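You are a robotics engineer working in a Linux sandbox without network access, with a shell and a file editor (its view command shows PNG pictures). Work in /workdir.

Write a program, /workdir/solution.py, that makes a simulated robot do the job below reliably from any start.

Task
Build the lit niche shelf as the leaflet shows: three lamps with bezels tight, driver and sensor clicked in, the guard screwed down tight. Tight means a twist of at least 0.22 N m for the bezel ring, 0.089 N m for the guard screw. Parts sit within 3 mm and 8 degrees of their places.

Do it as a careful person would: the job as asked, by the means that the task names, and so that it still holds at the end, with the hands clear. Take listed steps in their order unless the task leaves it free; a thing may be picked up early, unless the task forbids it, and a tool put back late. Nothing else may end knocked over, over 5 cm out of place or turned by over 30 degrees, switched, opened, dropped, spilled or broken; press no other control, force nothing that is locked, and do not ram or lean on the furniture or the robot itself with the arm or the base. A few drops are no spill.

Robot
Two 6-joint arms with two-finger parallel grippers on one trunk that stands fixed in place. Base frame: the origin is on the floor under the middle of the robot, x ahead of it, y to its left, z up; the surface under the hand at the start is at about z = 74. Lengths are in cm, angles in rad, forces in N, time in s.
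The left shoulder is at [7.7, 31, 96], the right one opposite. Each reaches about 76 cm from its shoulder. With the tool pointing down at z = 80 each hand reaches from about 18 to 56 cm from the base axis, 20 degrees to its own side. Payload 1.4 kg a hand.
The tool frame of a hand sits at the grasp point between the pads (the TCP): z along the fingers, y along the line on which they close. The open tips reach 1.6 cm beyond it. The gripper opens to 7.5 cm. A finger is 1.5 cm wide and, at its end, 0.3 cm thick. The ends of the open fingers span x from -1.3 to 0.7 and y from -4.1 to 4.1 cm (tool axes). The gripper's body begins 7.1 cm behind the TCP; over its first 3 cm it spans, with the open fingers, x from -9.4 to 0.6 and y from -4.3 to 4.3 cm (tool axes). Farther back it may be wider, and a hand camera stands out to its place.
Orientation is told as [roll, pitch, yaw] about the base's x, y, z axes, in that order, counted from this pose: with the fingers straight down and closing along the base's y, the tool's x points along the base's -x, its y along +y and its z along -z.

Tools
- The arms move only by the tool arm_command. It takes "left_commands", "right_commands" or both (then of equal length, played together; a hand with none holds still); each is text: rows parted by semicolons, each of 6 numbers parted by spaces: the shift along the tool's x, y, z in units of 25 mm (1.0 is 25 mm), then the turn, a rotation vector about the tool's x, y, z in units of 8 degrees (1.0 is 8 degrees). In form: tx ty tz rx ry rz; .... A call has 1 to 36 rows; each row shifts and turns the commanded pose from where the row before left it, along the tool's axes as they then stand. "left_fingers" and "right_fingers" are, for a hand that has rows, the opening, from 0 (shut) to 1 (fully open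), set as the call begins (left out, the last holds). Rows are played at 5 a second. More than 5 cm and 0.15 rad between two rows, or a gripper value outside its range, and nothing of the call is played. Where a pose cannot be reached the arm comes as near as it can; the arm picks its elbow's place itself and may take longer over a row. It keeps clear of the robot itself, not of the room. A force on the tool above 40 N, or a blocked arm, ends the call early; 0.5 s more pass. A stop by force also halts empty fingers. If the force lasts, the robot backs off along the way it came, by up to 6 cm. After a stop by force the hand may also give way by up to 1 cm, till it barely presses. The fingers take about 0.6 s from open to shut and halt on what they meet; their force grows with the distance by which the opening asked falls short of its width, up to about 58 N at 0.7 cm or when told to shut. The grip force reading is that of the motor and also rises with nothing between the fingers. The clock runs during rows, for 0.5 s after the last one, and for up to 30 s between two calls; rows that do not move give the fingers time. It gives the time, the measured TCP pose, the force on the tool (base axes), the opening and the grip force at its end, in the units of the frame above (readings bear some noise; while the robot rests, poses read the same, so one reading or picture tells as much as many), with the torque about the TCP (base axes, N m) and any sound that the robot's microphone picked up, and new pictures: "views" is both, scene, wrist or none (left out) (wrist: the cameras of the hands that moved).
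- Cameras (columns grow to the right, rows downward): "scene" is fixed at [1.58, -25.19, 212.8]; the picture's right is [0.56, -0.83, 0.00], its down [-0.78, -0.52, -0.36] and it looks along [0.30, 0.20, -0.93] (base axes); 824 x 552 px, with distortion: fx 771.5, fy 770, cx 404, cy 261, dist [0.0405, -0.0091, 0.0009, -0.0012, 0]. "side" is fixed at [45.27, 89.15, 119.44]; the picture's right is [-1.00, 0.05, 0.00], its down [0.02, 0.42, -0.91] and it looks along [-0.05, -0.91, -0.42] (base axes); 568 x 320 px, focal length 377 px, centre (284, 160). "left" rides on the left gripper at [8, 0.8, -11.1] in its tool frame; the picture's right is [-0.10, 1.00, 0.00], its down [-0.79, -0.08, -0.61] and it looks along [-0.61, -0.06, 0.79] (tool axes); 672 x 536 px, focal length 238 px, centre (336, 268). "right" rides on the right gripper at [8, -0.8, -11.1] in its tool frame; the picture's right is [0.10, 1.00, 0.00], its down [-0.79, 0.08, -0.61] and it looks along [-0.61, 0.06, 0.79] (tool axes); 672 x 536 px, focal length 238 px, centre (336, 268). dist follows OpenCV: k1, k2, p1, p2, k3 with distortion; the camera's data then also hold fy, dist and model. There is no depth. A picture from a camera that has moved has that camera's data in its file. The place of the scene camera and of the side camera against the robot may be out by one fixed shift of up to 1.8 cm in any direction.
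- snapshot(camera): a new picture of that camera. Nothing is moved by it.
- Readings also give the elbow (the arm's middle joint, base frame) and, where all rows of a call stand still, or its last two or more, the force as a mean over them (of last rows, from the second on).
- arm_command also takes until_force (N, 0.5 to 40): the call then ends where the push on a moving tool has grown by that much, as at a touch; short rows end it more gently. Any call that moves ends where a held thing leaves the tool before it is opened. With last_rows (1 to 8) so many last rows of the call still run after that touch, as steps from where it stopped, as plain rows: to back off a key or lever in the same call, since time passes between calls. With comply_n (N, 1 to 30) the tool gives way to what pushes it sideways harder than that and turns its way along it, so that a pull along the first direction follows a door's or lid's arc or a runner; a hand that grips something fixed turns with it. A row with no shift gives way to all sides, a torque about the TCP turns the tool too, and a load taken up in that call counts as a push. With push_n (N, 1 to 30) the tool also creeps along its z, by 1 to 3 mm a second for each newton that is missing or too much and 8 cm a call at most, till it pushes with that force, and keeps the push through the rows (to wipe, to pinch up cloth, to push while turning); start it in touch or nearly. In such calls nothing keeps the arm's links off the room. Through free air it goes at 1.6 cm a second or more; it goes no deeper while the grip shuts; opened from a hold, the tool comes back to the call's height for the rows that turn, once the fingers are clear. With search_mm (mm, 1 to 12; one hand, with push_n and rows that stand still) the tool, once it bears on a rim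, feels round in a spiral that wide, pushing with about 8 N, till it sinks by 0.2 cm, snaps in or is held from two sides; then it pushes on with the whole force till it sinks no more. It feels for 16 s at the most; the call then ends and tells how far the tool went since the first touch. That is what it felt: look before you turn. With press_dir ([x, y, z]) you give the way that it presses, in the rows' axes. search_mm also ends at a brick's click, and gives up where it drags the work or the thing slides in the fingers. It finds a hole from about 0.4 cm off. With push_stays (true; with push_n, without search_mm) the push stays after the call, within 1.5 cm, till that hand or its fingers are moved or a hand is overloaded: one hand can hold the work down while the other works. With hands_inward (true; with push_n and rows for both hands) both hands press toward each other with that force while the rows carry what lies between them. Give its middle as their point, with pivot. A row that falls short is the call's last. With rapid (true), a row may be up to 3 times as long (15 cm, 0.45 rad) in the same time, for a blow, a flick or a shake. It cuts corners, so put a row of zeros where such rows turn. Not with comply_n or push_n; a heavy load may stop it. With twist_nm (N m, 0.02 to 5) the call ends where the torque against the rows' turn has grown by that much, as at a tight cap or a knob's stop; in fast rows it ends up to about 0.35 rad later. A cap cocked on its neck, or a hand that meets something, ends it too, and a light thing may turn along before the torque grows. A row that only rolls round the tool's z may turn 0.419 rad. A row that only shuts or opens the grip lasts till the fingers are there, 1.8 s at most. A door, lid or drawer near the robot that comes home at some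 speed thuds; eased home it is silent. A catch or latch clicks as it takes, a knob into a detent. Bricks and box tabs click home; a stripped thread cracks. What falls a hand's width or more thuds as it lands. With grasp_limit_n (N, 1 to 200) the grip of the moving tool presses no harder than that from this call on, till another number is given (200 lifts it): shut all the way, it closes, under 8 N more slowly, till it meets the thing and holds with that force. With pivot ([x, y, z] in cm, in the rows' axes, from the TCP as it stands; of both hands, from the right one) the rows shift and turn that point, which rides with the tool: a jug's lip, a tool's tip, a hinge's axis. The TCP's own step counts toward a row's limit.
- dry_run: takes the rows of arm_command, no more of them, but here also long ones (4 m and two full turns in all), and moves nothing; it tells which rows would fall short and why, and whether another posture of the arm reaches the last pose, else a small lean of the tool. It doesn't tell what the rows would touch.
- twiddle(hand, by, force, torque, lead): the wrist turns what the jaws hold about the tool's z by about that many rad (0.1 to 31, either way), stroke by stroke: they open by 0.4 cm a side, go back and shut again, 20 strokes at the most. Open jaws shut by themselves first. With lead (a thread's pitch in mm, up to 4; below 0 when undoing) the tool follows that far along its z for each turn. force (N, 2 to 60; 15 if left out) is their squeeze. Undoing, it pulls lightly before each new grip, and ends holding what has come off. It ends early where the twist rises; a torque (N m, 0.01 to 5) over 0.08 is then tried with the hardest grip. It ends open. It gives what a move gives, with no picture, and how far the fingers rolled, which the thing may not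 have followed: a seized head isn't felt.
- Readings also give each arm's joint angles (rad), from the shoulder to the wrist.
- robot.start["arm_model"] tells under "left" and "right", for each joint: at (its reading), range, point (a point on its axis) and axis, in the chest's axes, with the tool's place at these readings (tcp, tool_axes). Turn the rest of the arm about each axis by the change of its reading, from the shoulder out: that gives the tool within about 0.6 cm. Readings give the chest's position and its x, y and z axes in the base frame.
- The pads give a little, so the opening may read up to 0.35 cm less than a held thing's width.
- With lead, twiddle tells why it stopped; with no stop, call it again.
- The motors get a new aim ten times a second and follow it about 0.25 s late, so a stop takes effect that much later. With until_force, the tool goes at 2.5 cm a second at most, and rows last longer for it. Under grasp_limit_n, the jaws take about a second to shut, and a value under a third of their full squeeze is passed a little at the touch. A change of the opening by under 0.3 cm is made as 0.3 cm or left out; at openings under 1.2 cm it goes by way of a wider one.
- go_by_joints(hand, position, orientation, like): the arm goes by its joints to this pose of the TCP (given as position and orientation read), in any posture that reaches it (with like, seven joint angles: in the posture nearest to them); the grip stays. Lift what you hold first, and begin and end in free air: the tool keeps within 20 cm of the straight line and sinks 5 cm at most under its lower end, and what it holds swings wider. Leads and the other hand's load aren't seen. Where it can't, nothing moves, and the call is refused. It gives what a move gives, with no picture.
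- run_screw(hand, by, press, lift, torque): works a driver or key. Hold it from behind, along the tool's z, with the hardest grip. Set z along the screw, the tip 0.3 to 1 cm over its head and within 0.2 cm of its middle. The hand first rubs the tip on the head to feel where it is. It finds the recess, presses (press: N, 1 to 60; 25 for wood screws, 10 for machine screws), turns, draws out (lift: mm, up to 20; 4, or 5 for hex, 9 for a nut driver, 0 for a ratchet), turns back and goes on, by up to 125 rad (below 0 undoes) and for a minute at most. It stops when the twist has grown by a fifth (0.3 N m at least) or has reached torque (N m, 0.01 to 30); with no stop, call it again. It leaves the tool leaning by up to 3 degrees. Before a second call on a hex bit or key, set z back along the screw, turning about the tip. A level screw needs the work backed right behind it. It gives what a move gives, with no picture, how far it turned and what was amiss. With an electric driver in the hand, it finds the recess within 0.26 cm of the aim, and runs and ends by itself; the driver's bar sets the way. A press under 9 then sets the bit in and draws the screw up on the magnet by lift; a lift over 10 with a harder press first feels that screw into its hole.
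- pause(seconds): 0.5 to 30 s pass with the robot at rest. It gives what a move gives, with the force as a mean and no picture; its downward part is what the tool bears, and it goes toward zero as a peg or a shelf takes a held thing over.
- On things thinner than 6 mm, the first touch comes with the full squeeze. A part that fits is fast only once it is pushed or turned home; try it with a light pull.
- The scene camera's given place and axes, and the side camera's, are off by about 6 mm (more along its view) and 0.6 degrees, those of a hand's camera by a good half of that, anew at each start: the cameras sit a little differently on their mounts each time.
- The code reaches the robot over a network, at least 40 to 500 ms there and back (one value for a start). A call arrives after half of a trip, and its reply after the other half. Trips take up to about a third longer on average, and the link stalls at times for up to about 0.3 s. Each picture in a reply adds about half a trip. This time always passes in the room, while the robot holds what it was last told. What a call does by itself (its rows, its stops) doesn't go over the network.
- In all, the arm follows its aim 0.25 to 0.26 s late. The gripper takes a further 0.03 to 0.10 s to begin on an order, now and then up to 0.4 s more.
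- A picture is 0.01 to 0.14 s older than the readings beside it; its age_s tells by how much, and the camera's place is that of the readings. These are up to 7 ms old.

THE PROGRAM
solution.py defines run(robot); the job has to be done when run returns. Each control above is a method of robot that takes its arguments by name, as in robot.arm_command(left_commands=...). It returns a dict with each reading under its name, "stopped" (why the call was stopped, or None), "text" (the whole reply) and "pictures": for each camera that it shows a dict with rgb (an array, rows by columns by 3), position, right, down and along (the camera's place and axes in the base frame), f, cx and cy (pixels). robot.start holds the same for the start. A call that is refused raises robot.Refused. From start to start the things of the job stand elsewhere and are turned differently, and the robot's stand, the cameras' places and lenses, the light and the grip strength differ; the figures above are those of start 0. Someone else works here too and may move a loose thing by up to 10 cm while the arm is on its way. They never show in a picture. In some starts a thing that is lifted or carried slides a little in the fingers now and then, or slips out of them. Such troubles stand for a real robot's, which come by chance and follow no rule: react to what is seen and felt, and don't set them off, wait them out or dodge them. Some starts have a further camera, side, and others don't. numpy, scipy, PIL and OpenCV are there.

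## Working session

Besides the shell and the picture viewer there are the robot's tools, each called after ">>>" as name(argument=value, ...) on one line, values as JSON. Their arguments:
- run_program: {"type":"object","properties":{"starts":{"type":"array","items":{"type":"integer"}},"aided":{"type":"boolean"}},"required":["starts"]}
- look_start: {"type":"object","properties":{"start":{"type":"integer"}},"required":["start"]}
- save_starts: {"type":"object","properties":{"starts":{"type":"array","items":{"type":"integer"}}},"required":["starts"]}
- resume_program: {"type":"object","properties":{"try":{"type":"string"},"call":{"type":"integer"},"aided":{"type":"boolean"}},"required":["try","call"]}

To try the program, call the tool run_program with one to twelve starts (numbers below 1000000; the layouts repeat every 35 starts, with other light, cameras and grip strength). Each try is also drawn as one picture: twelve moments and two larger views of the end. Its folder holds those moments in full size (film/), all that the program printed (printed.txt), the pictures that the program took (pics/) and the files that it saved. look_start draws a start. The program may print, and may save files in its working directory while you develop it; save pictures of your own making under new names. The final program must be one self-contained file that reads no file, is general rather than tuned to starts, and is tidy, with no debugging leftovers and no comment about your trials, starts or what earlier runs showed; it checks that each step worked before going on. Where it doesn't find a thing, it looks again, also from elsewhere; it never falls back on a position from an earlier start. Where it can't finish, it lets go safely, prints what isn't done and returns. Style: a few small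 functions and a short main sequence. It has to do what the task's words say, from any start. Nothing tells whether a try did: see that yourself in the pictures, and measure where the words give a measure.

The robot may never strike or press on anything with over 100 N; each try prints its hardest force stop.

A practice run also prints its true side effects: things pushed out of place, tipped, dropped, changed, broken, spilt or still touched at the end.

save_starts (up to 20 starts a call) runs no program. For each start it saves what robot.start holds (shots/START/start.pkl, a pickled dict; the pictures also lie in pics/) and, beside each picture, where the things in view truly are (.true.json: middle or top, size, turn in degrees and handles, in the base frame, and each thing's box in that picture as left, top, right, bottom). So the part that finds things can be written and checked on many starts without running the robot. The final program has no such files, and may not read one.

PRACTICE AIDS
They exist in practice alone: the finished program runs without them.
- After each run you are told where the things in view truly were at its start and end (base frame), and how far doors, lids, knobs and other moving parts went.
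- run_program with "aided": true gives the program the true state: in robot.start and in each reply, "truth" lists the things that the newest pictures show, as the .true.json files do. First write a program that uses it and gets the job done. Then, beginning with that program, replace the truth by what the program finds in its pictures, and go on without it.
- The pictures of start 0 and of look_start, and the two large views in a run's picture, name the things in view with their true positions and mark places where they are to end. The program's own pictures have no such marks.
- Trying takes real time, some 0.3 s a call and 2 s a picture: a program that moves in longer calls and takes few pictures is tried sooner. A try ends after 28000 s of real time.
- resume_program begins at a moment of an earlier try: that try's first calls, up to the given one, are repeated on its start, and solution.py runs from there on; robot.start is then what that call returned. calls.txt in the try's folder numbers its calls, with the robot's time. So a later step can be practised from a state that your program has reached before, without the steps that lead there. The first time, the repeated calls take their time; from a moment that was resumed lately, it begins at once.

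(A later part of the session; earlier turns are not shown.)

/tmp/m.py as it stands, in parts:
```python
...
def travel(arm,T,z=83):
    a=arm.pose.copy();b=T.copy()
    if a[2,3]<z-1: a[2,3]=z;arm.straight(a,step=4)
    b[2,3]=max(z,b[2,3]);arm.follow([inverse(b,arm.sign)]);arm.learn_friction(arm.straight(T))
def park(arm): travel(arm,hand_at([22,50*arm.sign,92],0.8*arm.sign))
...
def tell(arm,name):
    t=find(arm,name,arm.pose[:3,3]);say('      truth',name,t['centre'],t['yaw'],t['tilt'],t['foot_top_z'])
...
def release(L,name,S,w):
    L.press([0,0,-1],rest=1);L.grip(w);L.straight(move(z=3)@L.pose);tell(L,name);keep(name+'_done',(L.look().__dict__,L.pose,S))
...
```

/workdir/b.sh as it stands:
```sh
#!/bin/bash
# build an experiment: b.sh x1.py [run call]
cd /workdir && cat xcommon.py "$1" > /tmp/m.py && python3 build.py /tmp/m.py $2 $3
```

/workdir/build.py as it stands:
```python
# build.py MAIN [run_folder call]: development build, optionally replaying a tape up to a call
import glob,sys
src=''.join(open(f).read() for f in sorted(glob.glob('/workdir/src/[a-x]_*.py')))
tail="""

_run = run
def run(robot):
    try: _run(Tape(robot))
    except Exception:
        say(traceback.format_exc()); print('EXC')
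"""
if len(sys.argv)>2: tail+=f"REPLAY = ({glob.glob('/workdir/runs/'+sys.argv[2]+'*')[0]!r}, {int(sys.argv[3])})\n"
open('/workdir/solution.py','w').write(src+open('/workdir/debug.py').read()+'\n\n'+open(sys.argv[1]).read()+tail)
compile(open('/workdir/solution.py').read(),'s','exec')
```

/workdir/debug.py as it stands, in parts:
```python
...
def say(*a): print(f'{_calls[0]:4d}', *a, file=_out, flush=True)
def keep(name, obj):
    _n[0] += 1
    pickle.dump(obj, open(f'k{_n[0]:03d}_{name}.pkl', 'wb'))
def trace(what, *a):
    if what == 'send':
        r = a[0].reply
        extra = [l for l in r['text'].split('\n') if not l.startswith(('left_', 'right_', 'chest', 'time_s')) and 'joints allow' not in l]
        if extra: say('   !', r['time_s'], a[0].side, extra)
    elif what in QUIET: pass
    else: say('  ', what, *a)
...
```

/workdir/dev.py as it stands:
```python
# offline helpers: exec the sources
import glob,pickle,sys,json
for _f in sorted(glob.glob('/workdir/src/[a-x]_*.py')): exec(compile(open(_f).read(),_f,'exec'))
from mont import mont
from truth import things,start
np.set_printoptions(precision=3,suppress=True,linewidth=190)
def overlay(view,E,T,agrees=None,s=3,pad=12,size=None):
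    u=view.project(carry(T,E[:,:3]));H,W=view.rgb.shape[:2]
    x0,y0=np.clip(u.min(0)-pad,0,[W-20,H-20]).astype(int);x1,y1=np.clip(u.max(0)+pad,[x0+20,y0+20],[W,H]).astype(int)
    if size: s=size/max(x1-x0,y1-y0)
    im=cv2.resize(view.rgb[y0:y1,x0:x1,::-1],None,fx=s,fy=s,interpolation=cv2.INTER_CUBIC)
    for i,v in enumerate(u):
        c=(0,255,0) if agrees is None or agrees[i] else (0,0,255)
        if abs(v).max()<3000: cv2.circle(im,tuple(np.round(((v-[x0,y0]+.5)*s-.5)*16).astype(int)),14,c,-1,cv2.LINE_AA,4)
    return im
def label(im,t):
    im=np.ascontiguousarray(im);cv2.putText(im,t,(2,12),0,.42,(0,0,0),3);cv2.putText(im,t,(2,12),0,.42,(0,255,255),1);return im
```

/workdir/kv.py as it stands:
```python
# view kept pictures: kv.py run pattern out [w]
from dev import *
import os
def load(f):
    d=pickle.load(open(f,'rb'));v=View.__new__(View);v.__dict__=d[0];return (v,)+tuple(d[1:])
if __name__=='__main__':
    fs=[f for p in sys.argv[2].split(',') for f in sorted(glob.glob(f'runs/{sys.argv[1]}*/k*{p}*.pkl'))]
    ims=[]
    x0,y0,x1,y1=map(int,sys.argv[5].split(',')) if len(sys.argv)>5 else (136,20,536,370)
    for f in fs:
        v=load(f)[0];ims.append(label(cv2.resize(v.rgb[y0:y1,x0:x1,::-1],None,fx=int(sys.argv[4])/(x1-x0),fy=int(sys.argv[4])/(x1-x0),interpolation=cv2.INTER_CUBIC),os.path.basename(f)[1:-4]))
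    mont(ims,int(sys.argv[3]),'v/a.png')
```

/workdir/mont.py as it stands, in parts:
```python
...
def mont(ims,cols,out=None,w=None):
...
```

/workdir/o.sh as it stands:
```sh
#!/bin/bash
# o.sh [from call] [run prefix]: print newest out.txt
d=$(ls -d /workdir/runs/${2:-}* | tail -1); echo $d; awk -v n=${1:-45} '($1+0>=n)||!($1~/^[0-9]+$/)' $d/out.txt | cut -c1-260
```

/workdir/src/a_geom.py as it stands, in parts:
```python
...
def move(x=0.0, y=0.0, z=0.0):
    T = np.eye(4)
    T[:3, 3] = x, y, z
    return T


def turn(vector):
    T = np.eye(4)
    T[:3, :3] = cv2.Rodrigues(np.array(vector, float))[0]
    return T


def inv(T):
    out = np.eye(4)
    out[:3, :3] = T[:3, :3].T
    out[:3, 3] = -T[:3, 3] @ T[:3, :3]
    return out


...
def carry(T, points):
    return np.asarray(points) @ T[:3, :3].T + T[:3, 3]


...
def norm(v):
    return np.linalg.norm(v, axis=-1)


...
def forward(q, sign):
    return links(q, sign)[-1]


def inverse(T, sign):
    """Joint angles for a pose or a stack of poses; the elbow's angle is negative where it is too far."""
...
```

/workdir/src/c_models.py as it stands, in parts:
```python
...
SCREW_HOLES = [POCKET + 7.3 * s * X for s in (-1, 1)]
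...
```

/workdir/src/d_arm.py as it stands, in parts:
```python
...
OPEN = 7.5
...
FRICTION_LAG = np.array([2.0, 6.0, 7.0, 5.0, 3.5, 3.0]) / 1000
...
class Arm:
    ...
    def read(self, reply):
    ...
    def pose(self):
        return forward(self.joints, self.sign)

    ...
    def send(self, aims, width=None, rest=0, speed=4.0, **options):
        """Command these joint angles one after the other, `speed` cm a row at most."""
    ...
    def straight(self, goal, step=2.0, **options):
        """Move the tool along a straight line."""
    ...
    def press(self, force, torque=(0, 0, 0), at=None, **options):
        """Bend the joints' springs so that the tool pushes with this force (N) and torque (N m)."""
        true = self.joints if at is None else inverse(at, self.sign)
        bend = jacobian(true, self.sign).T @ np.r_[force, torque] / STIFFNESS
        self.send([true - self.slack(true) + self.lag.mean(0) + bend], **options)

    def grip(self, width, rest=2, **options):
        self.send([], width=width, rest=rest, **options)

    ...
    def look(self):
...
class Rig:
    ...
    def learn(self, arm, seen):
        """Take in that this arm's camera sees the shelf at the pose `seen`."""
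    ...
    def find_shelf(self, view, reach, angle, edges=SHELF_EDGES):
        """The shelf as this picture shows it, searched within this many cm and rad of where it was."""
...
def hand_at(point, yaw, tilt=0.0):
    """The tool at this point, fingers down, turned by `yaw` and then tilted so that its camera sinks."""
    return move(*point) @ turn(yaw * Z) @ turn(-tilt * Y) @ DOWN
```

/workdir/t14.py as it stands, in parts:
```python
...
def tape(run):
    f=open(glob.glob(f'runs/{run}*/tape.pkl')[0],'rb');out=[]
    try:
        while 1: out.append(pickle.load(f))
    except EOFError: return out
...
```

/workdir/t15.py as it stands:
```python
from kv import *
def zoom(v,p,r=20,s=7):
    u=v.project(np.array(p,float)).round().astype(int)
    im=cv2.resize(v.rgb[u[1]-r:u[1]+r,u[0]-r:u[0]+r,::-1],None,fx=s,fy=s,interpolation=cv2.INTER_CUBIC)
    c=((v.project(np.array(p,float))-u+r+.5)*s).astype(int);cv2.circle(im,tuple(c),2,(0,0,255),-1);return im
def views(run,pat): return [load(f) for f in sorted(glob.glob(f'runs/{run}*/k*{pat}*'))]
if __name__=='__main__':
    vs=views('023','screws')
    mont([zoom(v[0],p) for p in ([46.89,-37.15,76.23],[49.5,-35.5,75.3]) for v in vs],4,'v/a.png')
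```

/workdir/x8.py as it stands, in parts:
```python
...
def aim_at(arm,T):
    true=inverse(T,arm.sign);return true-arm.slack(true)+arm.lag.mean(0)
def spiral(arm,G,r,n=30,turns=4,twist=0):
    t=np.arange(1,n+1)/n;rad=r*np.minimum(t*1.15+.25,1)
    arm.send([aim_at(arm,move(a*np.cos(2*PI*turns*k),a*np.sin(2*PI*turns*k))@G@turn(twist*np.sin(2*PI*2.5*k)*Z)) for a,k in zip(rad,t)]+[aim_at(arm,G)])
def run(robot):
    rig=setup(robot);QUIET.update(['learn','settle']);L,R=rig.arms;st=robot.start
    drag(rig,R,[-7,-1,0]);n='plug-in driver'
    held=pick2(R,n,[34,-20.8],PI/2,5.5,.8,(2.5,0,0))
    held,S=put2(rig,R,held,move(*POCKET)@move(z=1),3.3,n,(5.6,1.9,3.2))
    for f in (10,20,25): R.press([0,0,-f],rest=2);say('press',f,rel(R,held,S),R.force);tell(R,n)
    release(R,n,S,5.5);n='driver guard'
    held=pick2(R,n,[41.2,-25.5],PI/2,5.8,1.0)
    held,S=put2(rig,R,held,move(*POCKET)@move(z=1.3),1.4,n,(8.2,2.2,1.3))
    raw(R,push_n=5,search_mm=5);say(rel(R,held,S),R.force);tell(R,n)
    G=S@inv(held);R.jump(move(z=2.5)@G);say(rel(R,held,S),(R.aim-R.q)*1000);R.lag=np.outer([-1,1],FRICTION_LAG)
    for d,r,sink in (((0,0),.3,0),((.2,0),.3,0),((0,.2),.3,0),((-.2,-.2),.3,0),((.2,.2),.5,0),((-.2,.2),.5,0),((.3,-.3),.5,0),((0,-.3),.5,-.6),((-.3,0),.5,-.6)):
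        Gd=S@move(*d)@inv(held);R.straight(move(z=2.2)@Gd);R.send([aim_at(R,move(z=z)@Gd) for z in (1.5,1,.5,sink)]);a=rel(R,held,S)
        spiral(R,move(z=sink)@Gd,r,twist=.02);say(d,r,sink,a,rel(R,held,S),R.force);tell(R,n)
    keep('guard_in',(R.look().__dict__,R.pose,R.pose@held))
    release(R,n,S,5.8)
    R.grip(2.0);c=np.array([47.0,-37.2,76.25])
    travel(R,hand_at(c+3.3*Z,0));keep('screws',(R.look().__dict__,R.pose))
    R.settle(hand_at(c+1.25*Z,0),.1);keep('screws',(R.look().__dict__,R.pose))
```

View /workdir/v/a.png

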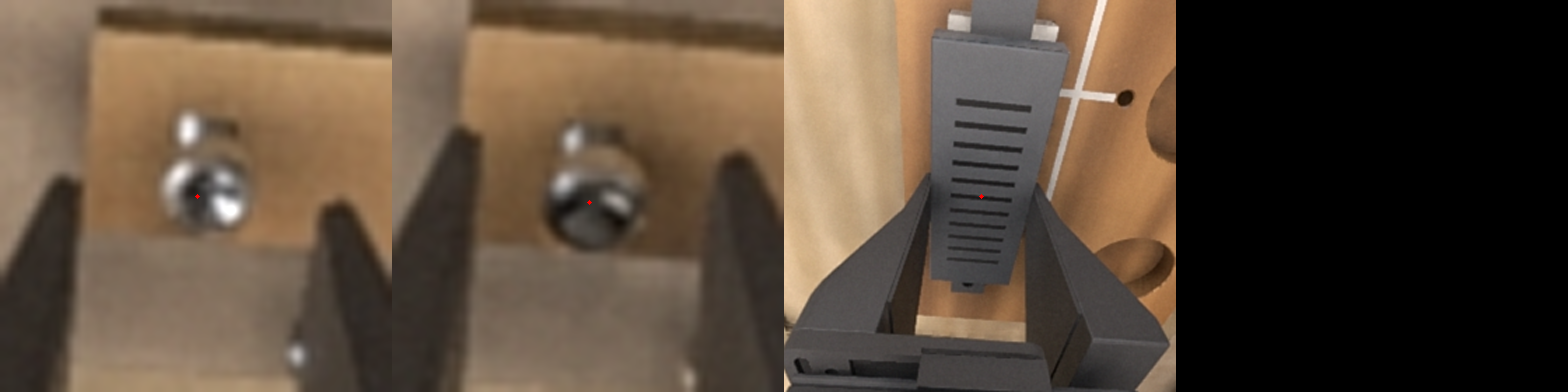

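```bash
cd /workdir
python3 - <<'E'
s=open('/workdir/x8.py').read()
a=s.index("    for d,r,sink in");
s=s[:a].replace('def run(robot):','def first(robot):')+'''    Gd=G;sink=0;R.straight(move(z=2.2)@Gd);R.send([aim_at(R,move(z=z)@Gd) for z in (1.5,1,.5,sink)]);spiral(R,move(z=sink)@Gd,.3,twist=.02);tell(R,n)
    release(R,n,S,5.8)
    return rig
def ease(arm,G,tries=3,within=.07):
    b=np.zeros(3)
    for k in range(tries):
        a=aim_at(arm,move(*b)@G);arm.send([a+s*FRICTION_LAG for s in (3,-2.6,2.2,-1.8,1.4,-1,0)]);e=(arm.pose-G)[:3,3];say('ease',e)
        if norm(e*[1,1,.6])<within: break
        b=b-e/(k+1.3)
    return b
def shot(arm,name): keep(name,(arm.look().__dict__,arm.pose))
def yawed(arm,c,y0,y1,dz=0):
    n=int(abs(y1-y0)/.13)+2;return [aim_at(arm,hand_at(c+dz*Z,y)) for y in np.linspace(y0,y1,n)[1:]]
'''
open('/workdir/x9base.py','w').write(s)
E
cat x9base.py - > x9.py <<'E'
def run(robot):
    rig=first(robot);L,R=rig.arms
    R.grip(2.0);c=np.array([47.0,-37.2,76.25])
    travel(R,hand_at(c+3.3*Z,0));R.straight(hand_at(c+1.25*Z,0));ease(R,hand_at(c+1.25*Z,0));R.grip(0,rest=6,grasp_limit_n=12);say('w',R.width);R.grip(0,rest=3,grasp_limit_n=40);say('w',R.width)
    held=inv(R.pose)@move(*c);held[1,3]=0;say(held[:3,3])
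    R.straight(move(z=4)@R.pose);shot(R,'s_held')
    H=carry(rig.shelf,SCREW_HOLES[1]);y=-.5
    travel(R,hand_at(H+4.5*Z,y));v=R.look();f=rig.find_shelf(v,1.2,.03);say(f.count,f.share);rig.learn(R,f.pose)
    H=carry(rig.shelf,SCREW_HOLES[1]);G=hand_at(H+1.31*Z,y)@move(*-held[:3,3])
    R.straight(move(z=.6)@G);b=ease(R,move(z=.6)@G);v=R.look();f=rig.find_shelf(v,1.2,.03);say(f.count,f.share,carry(f.pose,SCREW_HOLES[1])-H);keep('s_hover',(v.__dict__,R.pose))
    H=carry(f.pose,SCREW_HOLES[1]);G=hand_at(H+1.31*Z,y)@move(*-held[:3,3])
    for d in ((0,0),(.15,0),(0,.15),(-.15,0),(0,-.15),(0,0)):
        g=move(*b)@move(*d)@G;R.send([aim_at(R,move(z=z)@g) for z in (.9,.9,.6,.2,-.2,-.6)]);say(d,(R.pose-G)[:3,3],R.force);shot(R,'s_tap')
E
./b.sh x9.py 024 138
```

```text
(no output)
```

>>> resume_program(try="runs/024_start16", call=138, aided=true)

```text
start 16: the program ran to its end; ended at 370 s after 37 calls; force stops 0; side effects: niche screw1 is still touched; picture: runs/025_start16/film.png
truly, at the start (base frame, cm): niche shelf middle [33.7, 4.5, 75.4], turned -88.0 degrees; lamp housing middle [27.3, 47.6, 76.2], turned -90.0 degrees; light module middle [38.0, 45.5, 76.1], turned 177.0 degrees; diffuser middle [52.2, 43.3, 75.1], turned -137.0 degrees; lamp housing middle [27.3, 38.7, 76.2], turned -90.0 degrees; light module middle [37.1, 38.7, 76.2], turned -90.0 degrees; diffuser middle [45.1, 38.7, 75.5], turned -90.0 degrees; lamp housing middle [27.4, 29.7, 76.2], turned -90.0 degrees; light module middle [37.1, 29.7, 76.2], turned -90.0 degrees; diffuser middle [49.3, 26.3, 75.2], turned -125.0 degrees; driver guard middle [41.2, -25.5, 75.5], turned -89.0 degrees; bezel ring middle [26.0, -17.0, 76.0], turned -90.0 degrees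; bezel ring middle [26.0, -26.0, 76.0], turned -90.0 degrees; bezel ring middle [27.9, -34.4, 76.0], turned -167.0 degrees; plug-in driver middle [34.0, -20.8, 76.6], turned -90.0 degrees; touch sensor middle [41.3, -37.6, 76.0], turned -137.0 degrees
truly, at the end (base frame, cm): niche shelf middle [28.6, 4.2, 75.4], turned -88.0 degrees; lamp housing middle [27.3, 47.6, 76.2], turned -90.0 degrees; light module middle [38.0, 45.5, 76.1], turned 177.0 degrees; diffuser middle [52.2, 43.3, 75.1], turned -137.0 degrees; lamp housing middle [27.3, 38.7, 76.2], turned -90.0 degrees; light module middle [37.1, 38.7, 76.2], turned -90.0 degrees; diffuser middle [45.1, 38.7, 75.5], turned -90.0 degrees; lamp housing middle [27.4, 29.7, 76.2], turned -90.0 degrees; light module middle [37.1, 29.7, 76.2], turned -90.0 degrees; diffuser middle [49.3, 26.3, 75.2], turned -125.0 degrees; driver guard middle [33.3, 7.6, 77.4], turned -88.0 degrees; bezel ring middle [26.0, -17.0, 76.0], turned -90.0 degrees; bezel ring middle [26.0, -26.0, 76.0], turned -90.0 degrees; bezel ring middle [27.9, -34.4, 76.0], turned -167.0 degrees; touch sensor middle [41.3, -37.6, 76.0], turned -137.0 degrees; guard screw middle [50.1, -34.7, 75.2], turned 67.0 degrees
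```

```bash
cd /workdir; ./o.sh 137; head -5 runs/024*/calls.txt;  tail -3 runs/024*/calls.txt
```

```text
/workdir/runs/025_start16
 138       truth driver guard [33.4, 7.6, 77.5] -89.0 0 [76.8, 78.1]
 142       truth driver guard [33.4, 7.6, 77.4] -89.0 0 [76.8, 78.1]
 148 ease [ 0.07 -0.02  0.06]
 149 ease [-0.07  0.11 -0.02]
 150 ease [ 0.02  0.06 -0.13]
 151 w 0.86
 152 w 0.78
 152 [0.01 0.   1.24]
 158 233 0.7147239263803681
 160 ease [ 0.03  0.14 -0.02]
 161 ease [-0.07 -0.09  0.03]
 162 ease [-0.01 -0.07  0.2 ]
 163 224 0.7156549520766773 [ 0.17 -0.02 -0.05]
 164 (0, 0) [0.03 0.12 0.25] [-0.5 -0.9  4.5]
 166 (0.15, 0) [0.17 0.27 0.3 ] [2.3 2.1 4.4]
 168 (0, 0.15) [0.15 0.27 0.28] [-0.1 -1.3  3.7]
 170 (-0.15, 0) [0.06 0.19 0.05] [2.5 1.  2.7]
 172 (0, -0.15) [0.03 0.16 0.03] [0.5 0.2 4.8]
 174 (0, 0) [0.08 0.2  0.05] [-0.1 -1.   3.5]
1 1.9 s go_by_joints
2 3.9 s go_by_joints
3 7.6 s arm_command
4 8.6 s arm_command
5 8.8 s snapshot
183 413.6 s arm_command
184 417.5 s arm_command
185 417.8 s snapshot
```

```bash
cd /workdir && cat > t13.py <<'E'
from t15 import *
import sys
vs=views(sys.argv[1],sys.argv[2])
mont([zoom(v[0],carry(v[1],[0,0,1.9]),32,5) for v in vs],4,'v/a.png')
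E
python3 t13.py 025 _s_; python3 - <<'E'
import sys;sys.path.insert(0,'/workdir')
import os;os.chdir('/workdir')
from t14 import *
for n,(name,a,r) in enumerate(tape('025')):
    if name=='snapshot' and n>140: print(n,[(t['centre'],t['yaw'],t['tilt'],t['size']) for t in r['truth'] if 'screw' in t['name']])
E
```

```text
142 []
143 []
154 []
158 []
163 []
165 []
167 []
169 []
171 []
173 []
175 []
```

View /workdir/v/a.png

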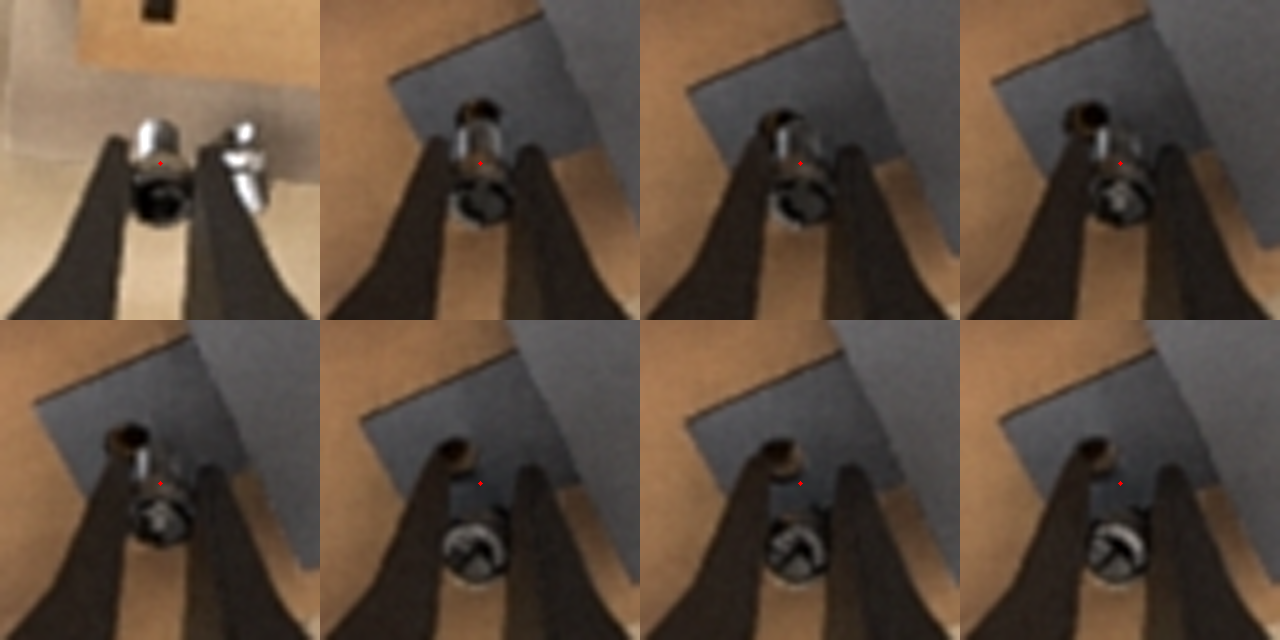

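```bash
cd /workdir && cat >> x9base.py <<'E'
def dip(arm,G,b,top=.9,end=0):
    arm.send([aim_at(arm,move(*b)@move(z=z)@G) for z in (top,top,(top+end)/2,end)]);return (arm.pose-G)[:3,3]
E
cat x9base.py - > x9.py <<'E'
def run(robot):
    rig=first(robot);L,R=rig.arms
    R.grip(2.0);c=np.array([47.0,-37.2,76.25])
    travel(R,hand_at(c+3.3*Z,0));R.straight(hand_at(c+1.25*Z,0));ease(R,hand_at(c+1.25*Z,0));R.grip(0,rest=6,grasp_limit_n=12);say('w',R.width);R.grip(0,rest=3,grasp_limit_n=58);say('w',R.width)
    held=inv(R.pose)@move(*c);held[1,3]=0;say(held[:3,3])
    R.straight(move(z=4)@R.pose)
    H=carry(rig.shelf,SCREW_HOLES[1]);y=-.5
    travel(R,hand_at(H+4.5*Z,y));v=R.look();f=rig.find_shelf(v,1.2,.03);say(f.count,f.share);rig.learn(R,f.pose)
    H=carry(rig.shelf,SCREW_HOLES[1]);G=hand_at(H+1.31*Z,y)@move(*-held[:3,3]);b=np.zeros(3)
    for k in range(3): e=dip(R,move(z=.55)@G,b);b=b-e/(k+1);say('air',e,b)
    v=R.look();f=rig.find_shelf(v,1.2,.03);say(f.count,f.share,carry(f.pose,SCREW_HOLES[1])-H);keep('s_hover',(v.__dict__,R.pose))
    H=carry(f.pose,SCREW_HOLES[1]);G=hand_at(H+1.31*Z,y)@move(*-held[:3,3])
    for k in range(5):
        e=dip(R,move(z=-.15)@G,b,1.0)-[0,0,.15];say('tap',e,R.force);shot(R,'s_tap')
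        if norm(e[:2])<.06 or e[2]<0: break
        b[:2]-=e[:2]*.4
    for z in (-.4,-.7,-1.0):
        R.send([aim_at(R,move(*b)@move(z=z)@G)],rest=1);say('push',z,(R.pose-G)[:3,3],R.force);shot(R,'s_push')
    R.press([0,0,-1],rest=1);R.grip(1.6);shot(R,'s_open');R.straight(move(z=1.5)@R.pose);shot(R,'s_up')
E
./b.sh x9.py 024 138
```

```text
(no output)
```

>>> resume_program(try="runs/024_start16", call=138, aided=true)

```text
start 16: the program ran to its end; ended at 372 s after 44 calls; force stops 0; side effects: none; picture: runs/026_start16/film.png
truly, at the start (base frame, cm): niche shelf middle [33.7, 4.5, 75.4], turned -88.0 degrees; lamp housing middle [27.3, 47.6, 76.2], turned -90.0 degrees; light module middle [38.0, 45.5, 76.1], turned 177.0 degrees; diffuser middle [52.2, 43.3, 75.1], turned -137.0 degrees; lamp housing middle [27.3, 38.7, 76.2], turned -90.0 degrees; light module middle [37.1, 38.7, 76.2], turned -90.0 degrees; diffuser middle [45.1, 38.7, 75.5], turned -90.0 degrees; lamp housing middle [27.4, 29.7, 76.2], turned -90.0 degrees; light module middle [37.1, 29.7, 76.2], turned -90.0 degrees; diffuser middle [49.3, 26.3, 75.2], turned -125.0 degrees; driver guard middle [41.2, -25.5, 75.5], turned -89.0 degrees; bezel ring middle [26.0, -17.0, 76.0], turned -90.0 degrees; bezel ring middle [26.0, -26.0, 76.0], turned -90.0 degrees; bezel ring middle [27.9, -34.4, 76.0], turned -167.0 degrees; plug-in driver middle [34.0, -20.8, 76.6], turned -90.0 degrees; touch sensor middle [41.3, -37.6, 76.0], turned -137.0 degrees
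truly, at the end (base frame, cm): niche shelf middle [28.7, 4.3, 75.4], turned -88.0 degrees; lamp housing middle [27.3, 47.6, 76.2], turned -90.0 degrees; light module middle [38.0, 45.5, 76.1], turned 177.0 degrees; diffuser middle [52.2, 43.3, 75.1], turned -137.0 degrees; lamp housing middle [27.3, 38.7, 76.2], turned -90.0 degrees; light module middle [37.1, 38.7, 76.2], turned -90.0 degrees; diffuser middle [45.1, 38.7, 75.5], turned -90.0 degrees; lamp housing middle [27.4, 29.7, 76.2], turned -90.0 degrees; light module middle [37.1, 29.7, 76.2], turned -90.0 degrees; diffuser middle [49.3, 26.3, 75.2], turned -125.0 degrees; driver guard middle [33.4, 7.7, 77.4], turned -88.0 degrees; bezel ring middle [26.0, -17.0, 76.0], turned -90.0 degrees; bezel ring middle [26.0, -26.0, 76.0], turned -90.0 degrees; bezel ring middle [27.9, -34.4, 76.0], turned -167.0 degrees; touch sensor middle [41.3, -37.6, 76.0], turned -137.0 degrees; guard screw middle [50.1, -34.7, 75.2], turned 67.0 degrees
```

```bash
cd /workdir; ./o.sh 148; python3 t13.py 026 _s_
```

```text
/workdir/runs/026_start16
 148 ease [ 0.06 -0.05 -0.03]
 149 ease [-0.07  0.06 -0.02]
 150 ease [-0.18  0.04 -0.22]
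 151 w 0.86
 152 w 0.86
 152 [-0.03  0.    1.25]
 157 236 0.7261538461538461
 158 air [0.05 0.17 0.24] [-0.05 -0.17 -0.24]
 159 air [0.01 0.01 0.12] [-0.05 -0.18 -0.3 ]
 160 air [0.03 0.   0.08] [-0.06 -0.18 -0.33]
 161 217 0.6932907348242812 [ 0.18 -0.05 -0.06]
 162 tap [0.04 0.09 0.13] [ 0.2 -0.2  1.6]
 164 tap [0.07 0.06 0.11] [0.7 1.1 2.7]
 166 tap [0.07 0.05 0.11] [1.6 1.  3.1]
 168 tap [0.07 0.06 0.13] [3.6 2.8 3.1]
 170 tap [0.07 0.06 0.13] [1.3 1.7 2.9]
 172 push -0.4 [0.04 0.08 0.11] [1.7 1.5 3.6]
 174 push -0.7 [0.03 0.09 0.07] [2.3 2.6 3.7]
 176 push -1.0 [ 0.01  0.1  -0.09] [1.9 1.6 4.1]
```

View /workdir/v/a.png

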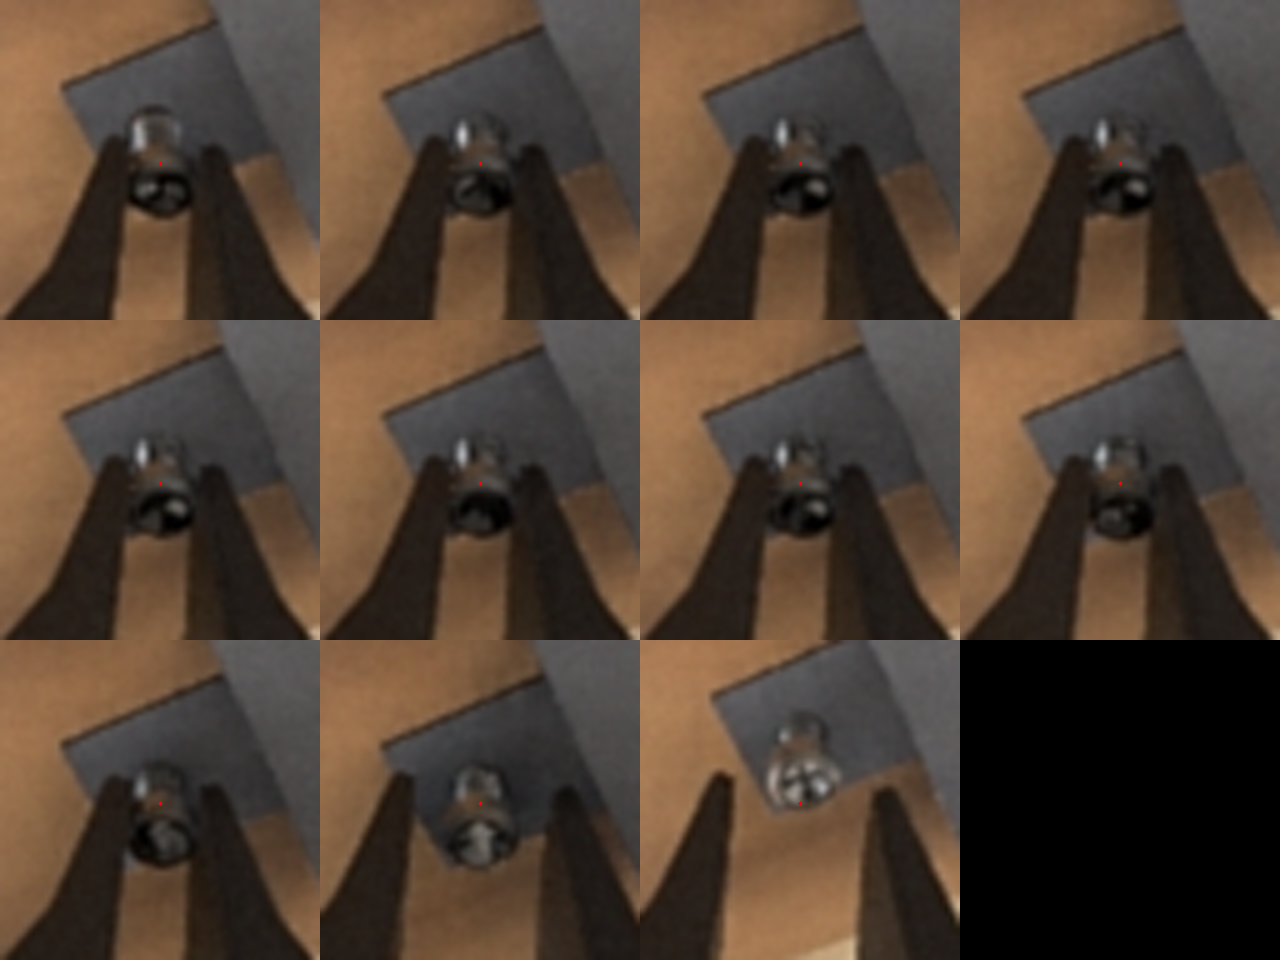

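```bash
cd /workdir && python3 - <<'E'
from t14 import *
for run,lo,hi in (('025',149,156),('026',149,182),('023',58,64),('023',106,132)):
  print(run)
  for n,(name,a,r) in enumerate(tape(run)):
    if lo<=n<=hi and name=='arm_command': print(n,{k:v for k,v in a.items() if 'commands' not in k},len(a['right_commands'].split(';')),r['time_s'],r['right_width'],r['right_grasp_force'])
E
```

```text
025
149 {} 7 334.0 2.03 0.2
150 {} 7 336.1 2.03 0.1
151 {'grasp_limit_n': 12, 'right_fingers': 0.0} 6 338.7 0.86 11.1
152 {'grasp_limit_n': 40, 'right_fingers': 0.0} 3 340.1 0.78 36.7
153 {} 3 341.4 0.78 37.6
155 {} 1 342.8 0.78 37.6
156 {} 11 345.8 0.78 37.4
026
149 {} 7 334.4 2.03 0.1
150 {} 7 336.6 2.03 0.0
151 {'grasp_limit_n': 12, 'right_fingers': 0.0} 6 339.3 0.86 10.8
152 {'grasp_limit_n': 58, 'right_fingers': 0.0} 3 340.7 0.86 11.2
153 {} 2 341.9 0.86 11.1
154 {} 1 342.8 0.86 11.5
155 {} 11 345.8 0.86 10.8
156 {} 1 346.8 0.86 11.5
158 {} 4 349.0 0.86 11.0
159 {} 4 350.6 0.86 10.9
160 {} 4 352.1 0.86 10.6
162 {} 4 354.4 0.82 10.9
164 {} 4 356.4 0.82 10.6
166 {} 4 358.4 0.82 11.2
168 {} 4 360.4 0.82 11.1
170 {} 4 362.4 0.82 11.1
172 {} 2 364.0 0.82 10.4
174 {} 2 365.6 0.82 10.5
176 {} 2 367.2 0.82 10.7
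178 {} 2 368.9 0.82 10.5
179 {'right_fingers': 0.21333333333333335} 2 370.0 1.64 0.1
181 {} 1 371.4 1.64 0.1
023
58 {} 16 105.5 5.46 0.0
59 {} 16 109.4 5.46 0.0
60 {'grasp_limit_n': 12, 'right_fingers': 0.0} 6 112.8 3.59 11.8
61 {'grasp_limit_n': 58, 'right_fingers': 0.0} 3 114.2 3.51 50.5
62 {} 3 115.5 3.51 50.4
64 {} 10 118.7 3.51 50.7
023
106 {} 16 212.1 5.81 0.1
107 {} 16 216.1 5.81 0.2
108 {'grasp_limit_n': 12, 'right_fingers': 0.0} 6 219.2 4.29 12.0
109 {'grasp_limit_n': 58, 'right_fingers': 0.0} 3 220.6 4.21 50.5
110 {} 2 221.8 4.21 50.6
112 {} 1 223.2 4.21 50.2
113 {} 10 226.0 4.21 49.7
114 {} 1 226.9 4.21 49.7
115 {} 1 228.0 4.21 49.9
116 {} 16 232.0 4.21 50.1
117 {} 16 235.9 4.21 49.8
118 {} 16 239.9 4.21 49.9
119 {} 16 243.9 4.21 50.1
121 {} 16 248.6 4.21 49.9
122 {} 16 252.6 4.21 49.3
123 {} 16 256.6 4.21 49.7
124 {} 16 260.6 4.21 49.9
126 {} 16 265.1 4.21 50.0
127 {} 16 269.3 4.21 50.0
128 {} 16 273.3 4.21 49.9
129 {} 16 277.3 4.21 49.5
130 {} 6 279.2 4.21 49.8
132 {} 2 280.8 4.21 50.0
```

```bash
cd /workdir
cat >> x9base.py <<'E'
def second(rig):
    L,R=rig.arms
    R.grip(2.0);c=np.array([47.0,-37.2,76.25])
    travel(R,hand_at(c+3.3*Z,0));R.straight(hand_at(c+1.25*Z,0));ease(R,hand_at(c+1.25*Z,0));R.grip(0,rest=6,grasp_limit_n=12);say('w',R.width);R.grip(0,rest=3,grasp_limit_n=58);say('w',R.width)
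    held=inv(R.pose)@move(*c);held[1,3]=0;say(held[:3,3])
    R.straight(move(z=4)@R.pose)
    H=carry(rig.shelf,SCREW_HOLES[1]);y=-.5
    travel(R,hand_at(H+4.5*Z,y));v=R.look();f=rig.find_shelf(v,1.2,.03);say(f.count,f.share);rig.learn(R,f.pose)
    H=carry(rig.shelf,SCREW_HOLES[1]);G=hand_at(H+1.31*Z,y)@move(*-held[:3,3]);b=np.zeros(3)
    for k in range(3): e=dip(R,move(z=.55)@G,b);b=b-e/(k+1);say('air',e,b)
    v=R.look();f=rig.find_shelf(v,1.2,.03);say(f.count,f.share,carry(f.pose,SCREW_HOLES[1])-H);keep('s_hover',(v.__dict__,R.pose))
    H=carry(f.pose,SCREW_HOLES[1]);G=hand_at(H+1.31*Z,y)@move(*-held[:3,3])
    e=dip(R,move(z=-.15)@G,b,1.0)-[0,0,.15];say('tap',e,R.force);shot(R,'s_tap')
    return G,b
def rolls(arm,angle,wait=0,width=None,**o):
    n=int(abs(angle)/.41)+1;t=arm.reply['time_s'];q=arm.q
    rows=['0 0 0 0 0 0']*wait+[f'0 0 0 0 0 {angle/n/np.radians(8):.5f}']*n
    if width is not None: o[arm.side+'_fingers']=width/OPEN
    arm.read(arm.robot.arm_command(**{arm.side+'_commands':';'.join(rows)},**o));trace('send',arm)
    arm.aim=inverse(forward(arm.aim,arm.sign)@turn(angle*Z),arm.sign)
    return arm.reply['time_s']-t
E
cat x9base.py - > x9.py <<'E'
def run(robot):
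    rig=first(robot);L,R=rig.arms;G,b=second(rig)
    R.grip(1.6);R.straight(move(z=2.5)@R.pose);shot(R,'s_up');park(R)
    H=carry(rig.shelf,SCREW_HOLES[1]);y0=np.radians(5);L.grip(1.5)
    travel(L,hand_at(H+4.5*Z,-1.5));v=L.look();f=rig.find_shelf(v,1.2,.03);say(f.count,f.share);rig.learn(L,f.pose)
    H=carry(rig.shelf,SCREW_HOLES[1]);L.straight(hand_at(H+3.5*Z,y0));G=hand_at(H+1.8*Z,y0);b=ease(L,move(z=1.5)@G);shot(L,'s_over')
    say(dip(L,G,b,1.5));shot(L,'s_over')
    A=2.8
    for k in range(30):
        t1=rolls(L,A,3 if k else 6,0.,grasp_limit_n=25);g=L.reply['left_grasp_force'];w=L.width
        say(k,t1,'grip',g,w,'lag',(L.aim-L.q)*1000,'tq',L.reply['left_ft_torque'],L.force,L.pose[:3,3]-H)
        tight=abs(L.aim-L.q)[5]>.012
        t2=rolls(L,-A,1,1.5);say('      back',t2,L.width,(L.aim-L.q)*1000,L.pose[:3,3]-H)
        if k%4==3 or tight: shot(L,'s_turn')
E
./b.sh x9.py 026 163
```

```text
(no output)
```

>>> resume_program(try="runs/026_start16", call=163, aided=true)

```text
start 16: the program ran to its end; ended at 570 s after 99 calls; force stops 0; side effects: none; picture: runs/027_start16/film.png
truly, at the start (base frame, cm): niche shelf middle [33.7, 4.5, 75.4], turned -88.0 degrees; lamp housing middle [27.3, 47.6, 76.2], turned -90.0 degrees; light module middle [38.0, 45.5, 76.1], turned 177.0 degrees; diffuser middle [52.2, 43.3, 75.1], turned -137.0 degrees; lamp housing middle [27.3, 38.7, 76.2], turned -90.0 degrees; light module middle [37.1, 38.7, 76.2], turned -90.0 degrees; diffuser middle [45.1, 38.7, 75.5], turned -90.0 degrees; lamp housing middle [27.4, 29.7, 76.2], turned -90.0 degrees; light module middle [37.1, 29.7, 76.2], turned -90.0 degrees; diffuser middle [49.3, 26.3, 75.2], turned -125.0 degrees; driver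 guard middle [41.2, -25.5, 75.5], turned -89.0 degrees; bezel ring middle [26.0, -17.0, 76.0], turned -90.0 degrees; bezel ring middle [26.0, -26.0, 76.0], turned -90.0 degrees; bezel ring middle [27.9, -34.4, 76.0], turned -167.0 degrees; plug-in driver middle [34.0, -20.8, 76.6], turned -90.0 degrees; touch sensor middle [41.3, -37.6, 76.0], turned -137.0 degrees
truly, at the end (base frame, cm): niche shelf middle [28.7, 4.4, 75.4], turned -88.0 degrees; lamp housing middle [27.3, 47.6, 76.2], turned -90.0 degrees; light module middle [38.0, 45.5, 76.1], turned 177.0 degrees; diffuser middle [52.2, 43.3, 75.1], turned -137.0 degrees; lamp housing middle [27.3, 38.7, 76.2], turned -90.0 degrees; light module middle [37.1, 38.7, 76.2], turned -90.0 degrees; diffuser middle [45.1, 38.7, 75.5], turned -90.0 degrees; lamp housing middle [27.4, 29.7, 76.2], turned -90.0 degrees; light module middle [37.1, 29.7, 76.2], turned -90.0 degrees; diffuser middle [49.3, 26.3, 75.2], turned -125.0 degrees; driver guard middle [33.3, 7.8, 77.4], turned -88.0 degrees; bezel ring middle [26.0, -17.0, 76.0], turned -90.0 degrees; bezel ring middle [26.0, -26.0, 76.0], turned -90.0 degrees; bezel ring middle [27.9, -34.4, 76.0], turned -167.0 degrees; touch sensor middle [41.3, -37.6, 76.0], turned -137.0 degrees; guard screw middle [50.1, -34.7, 75.2], turned 67.0 degrees
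```

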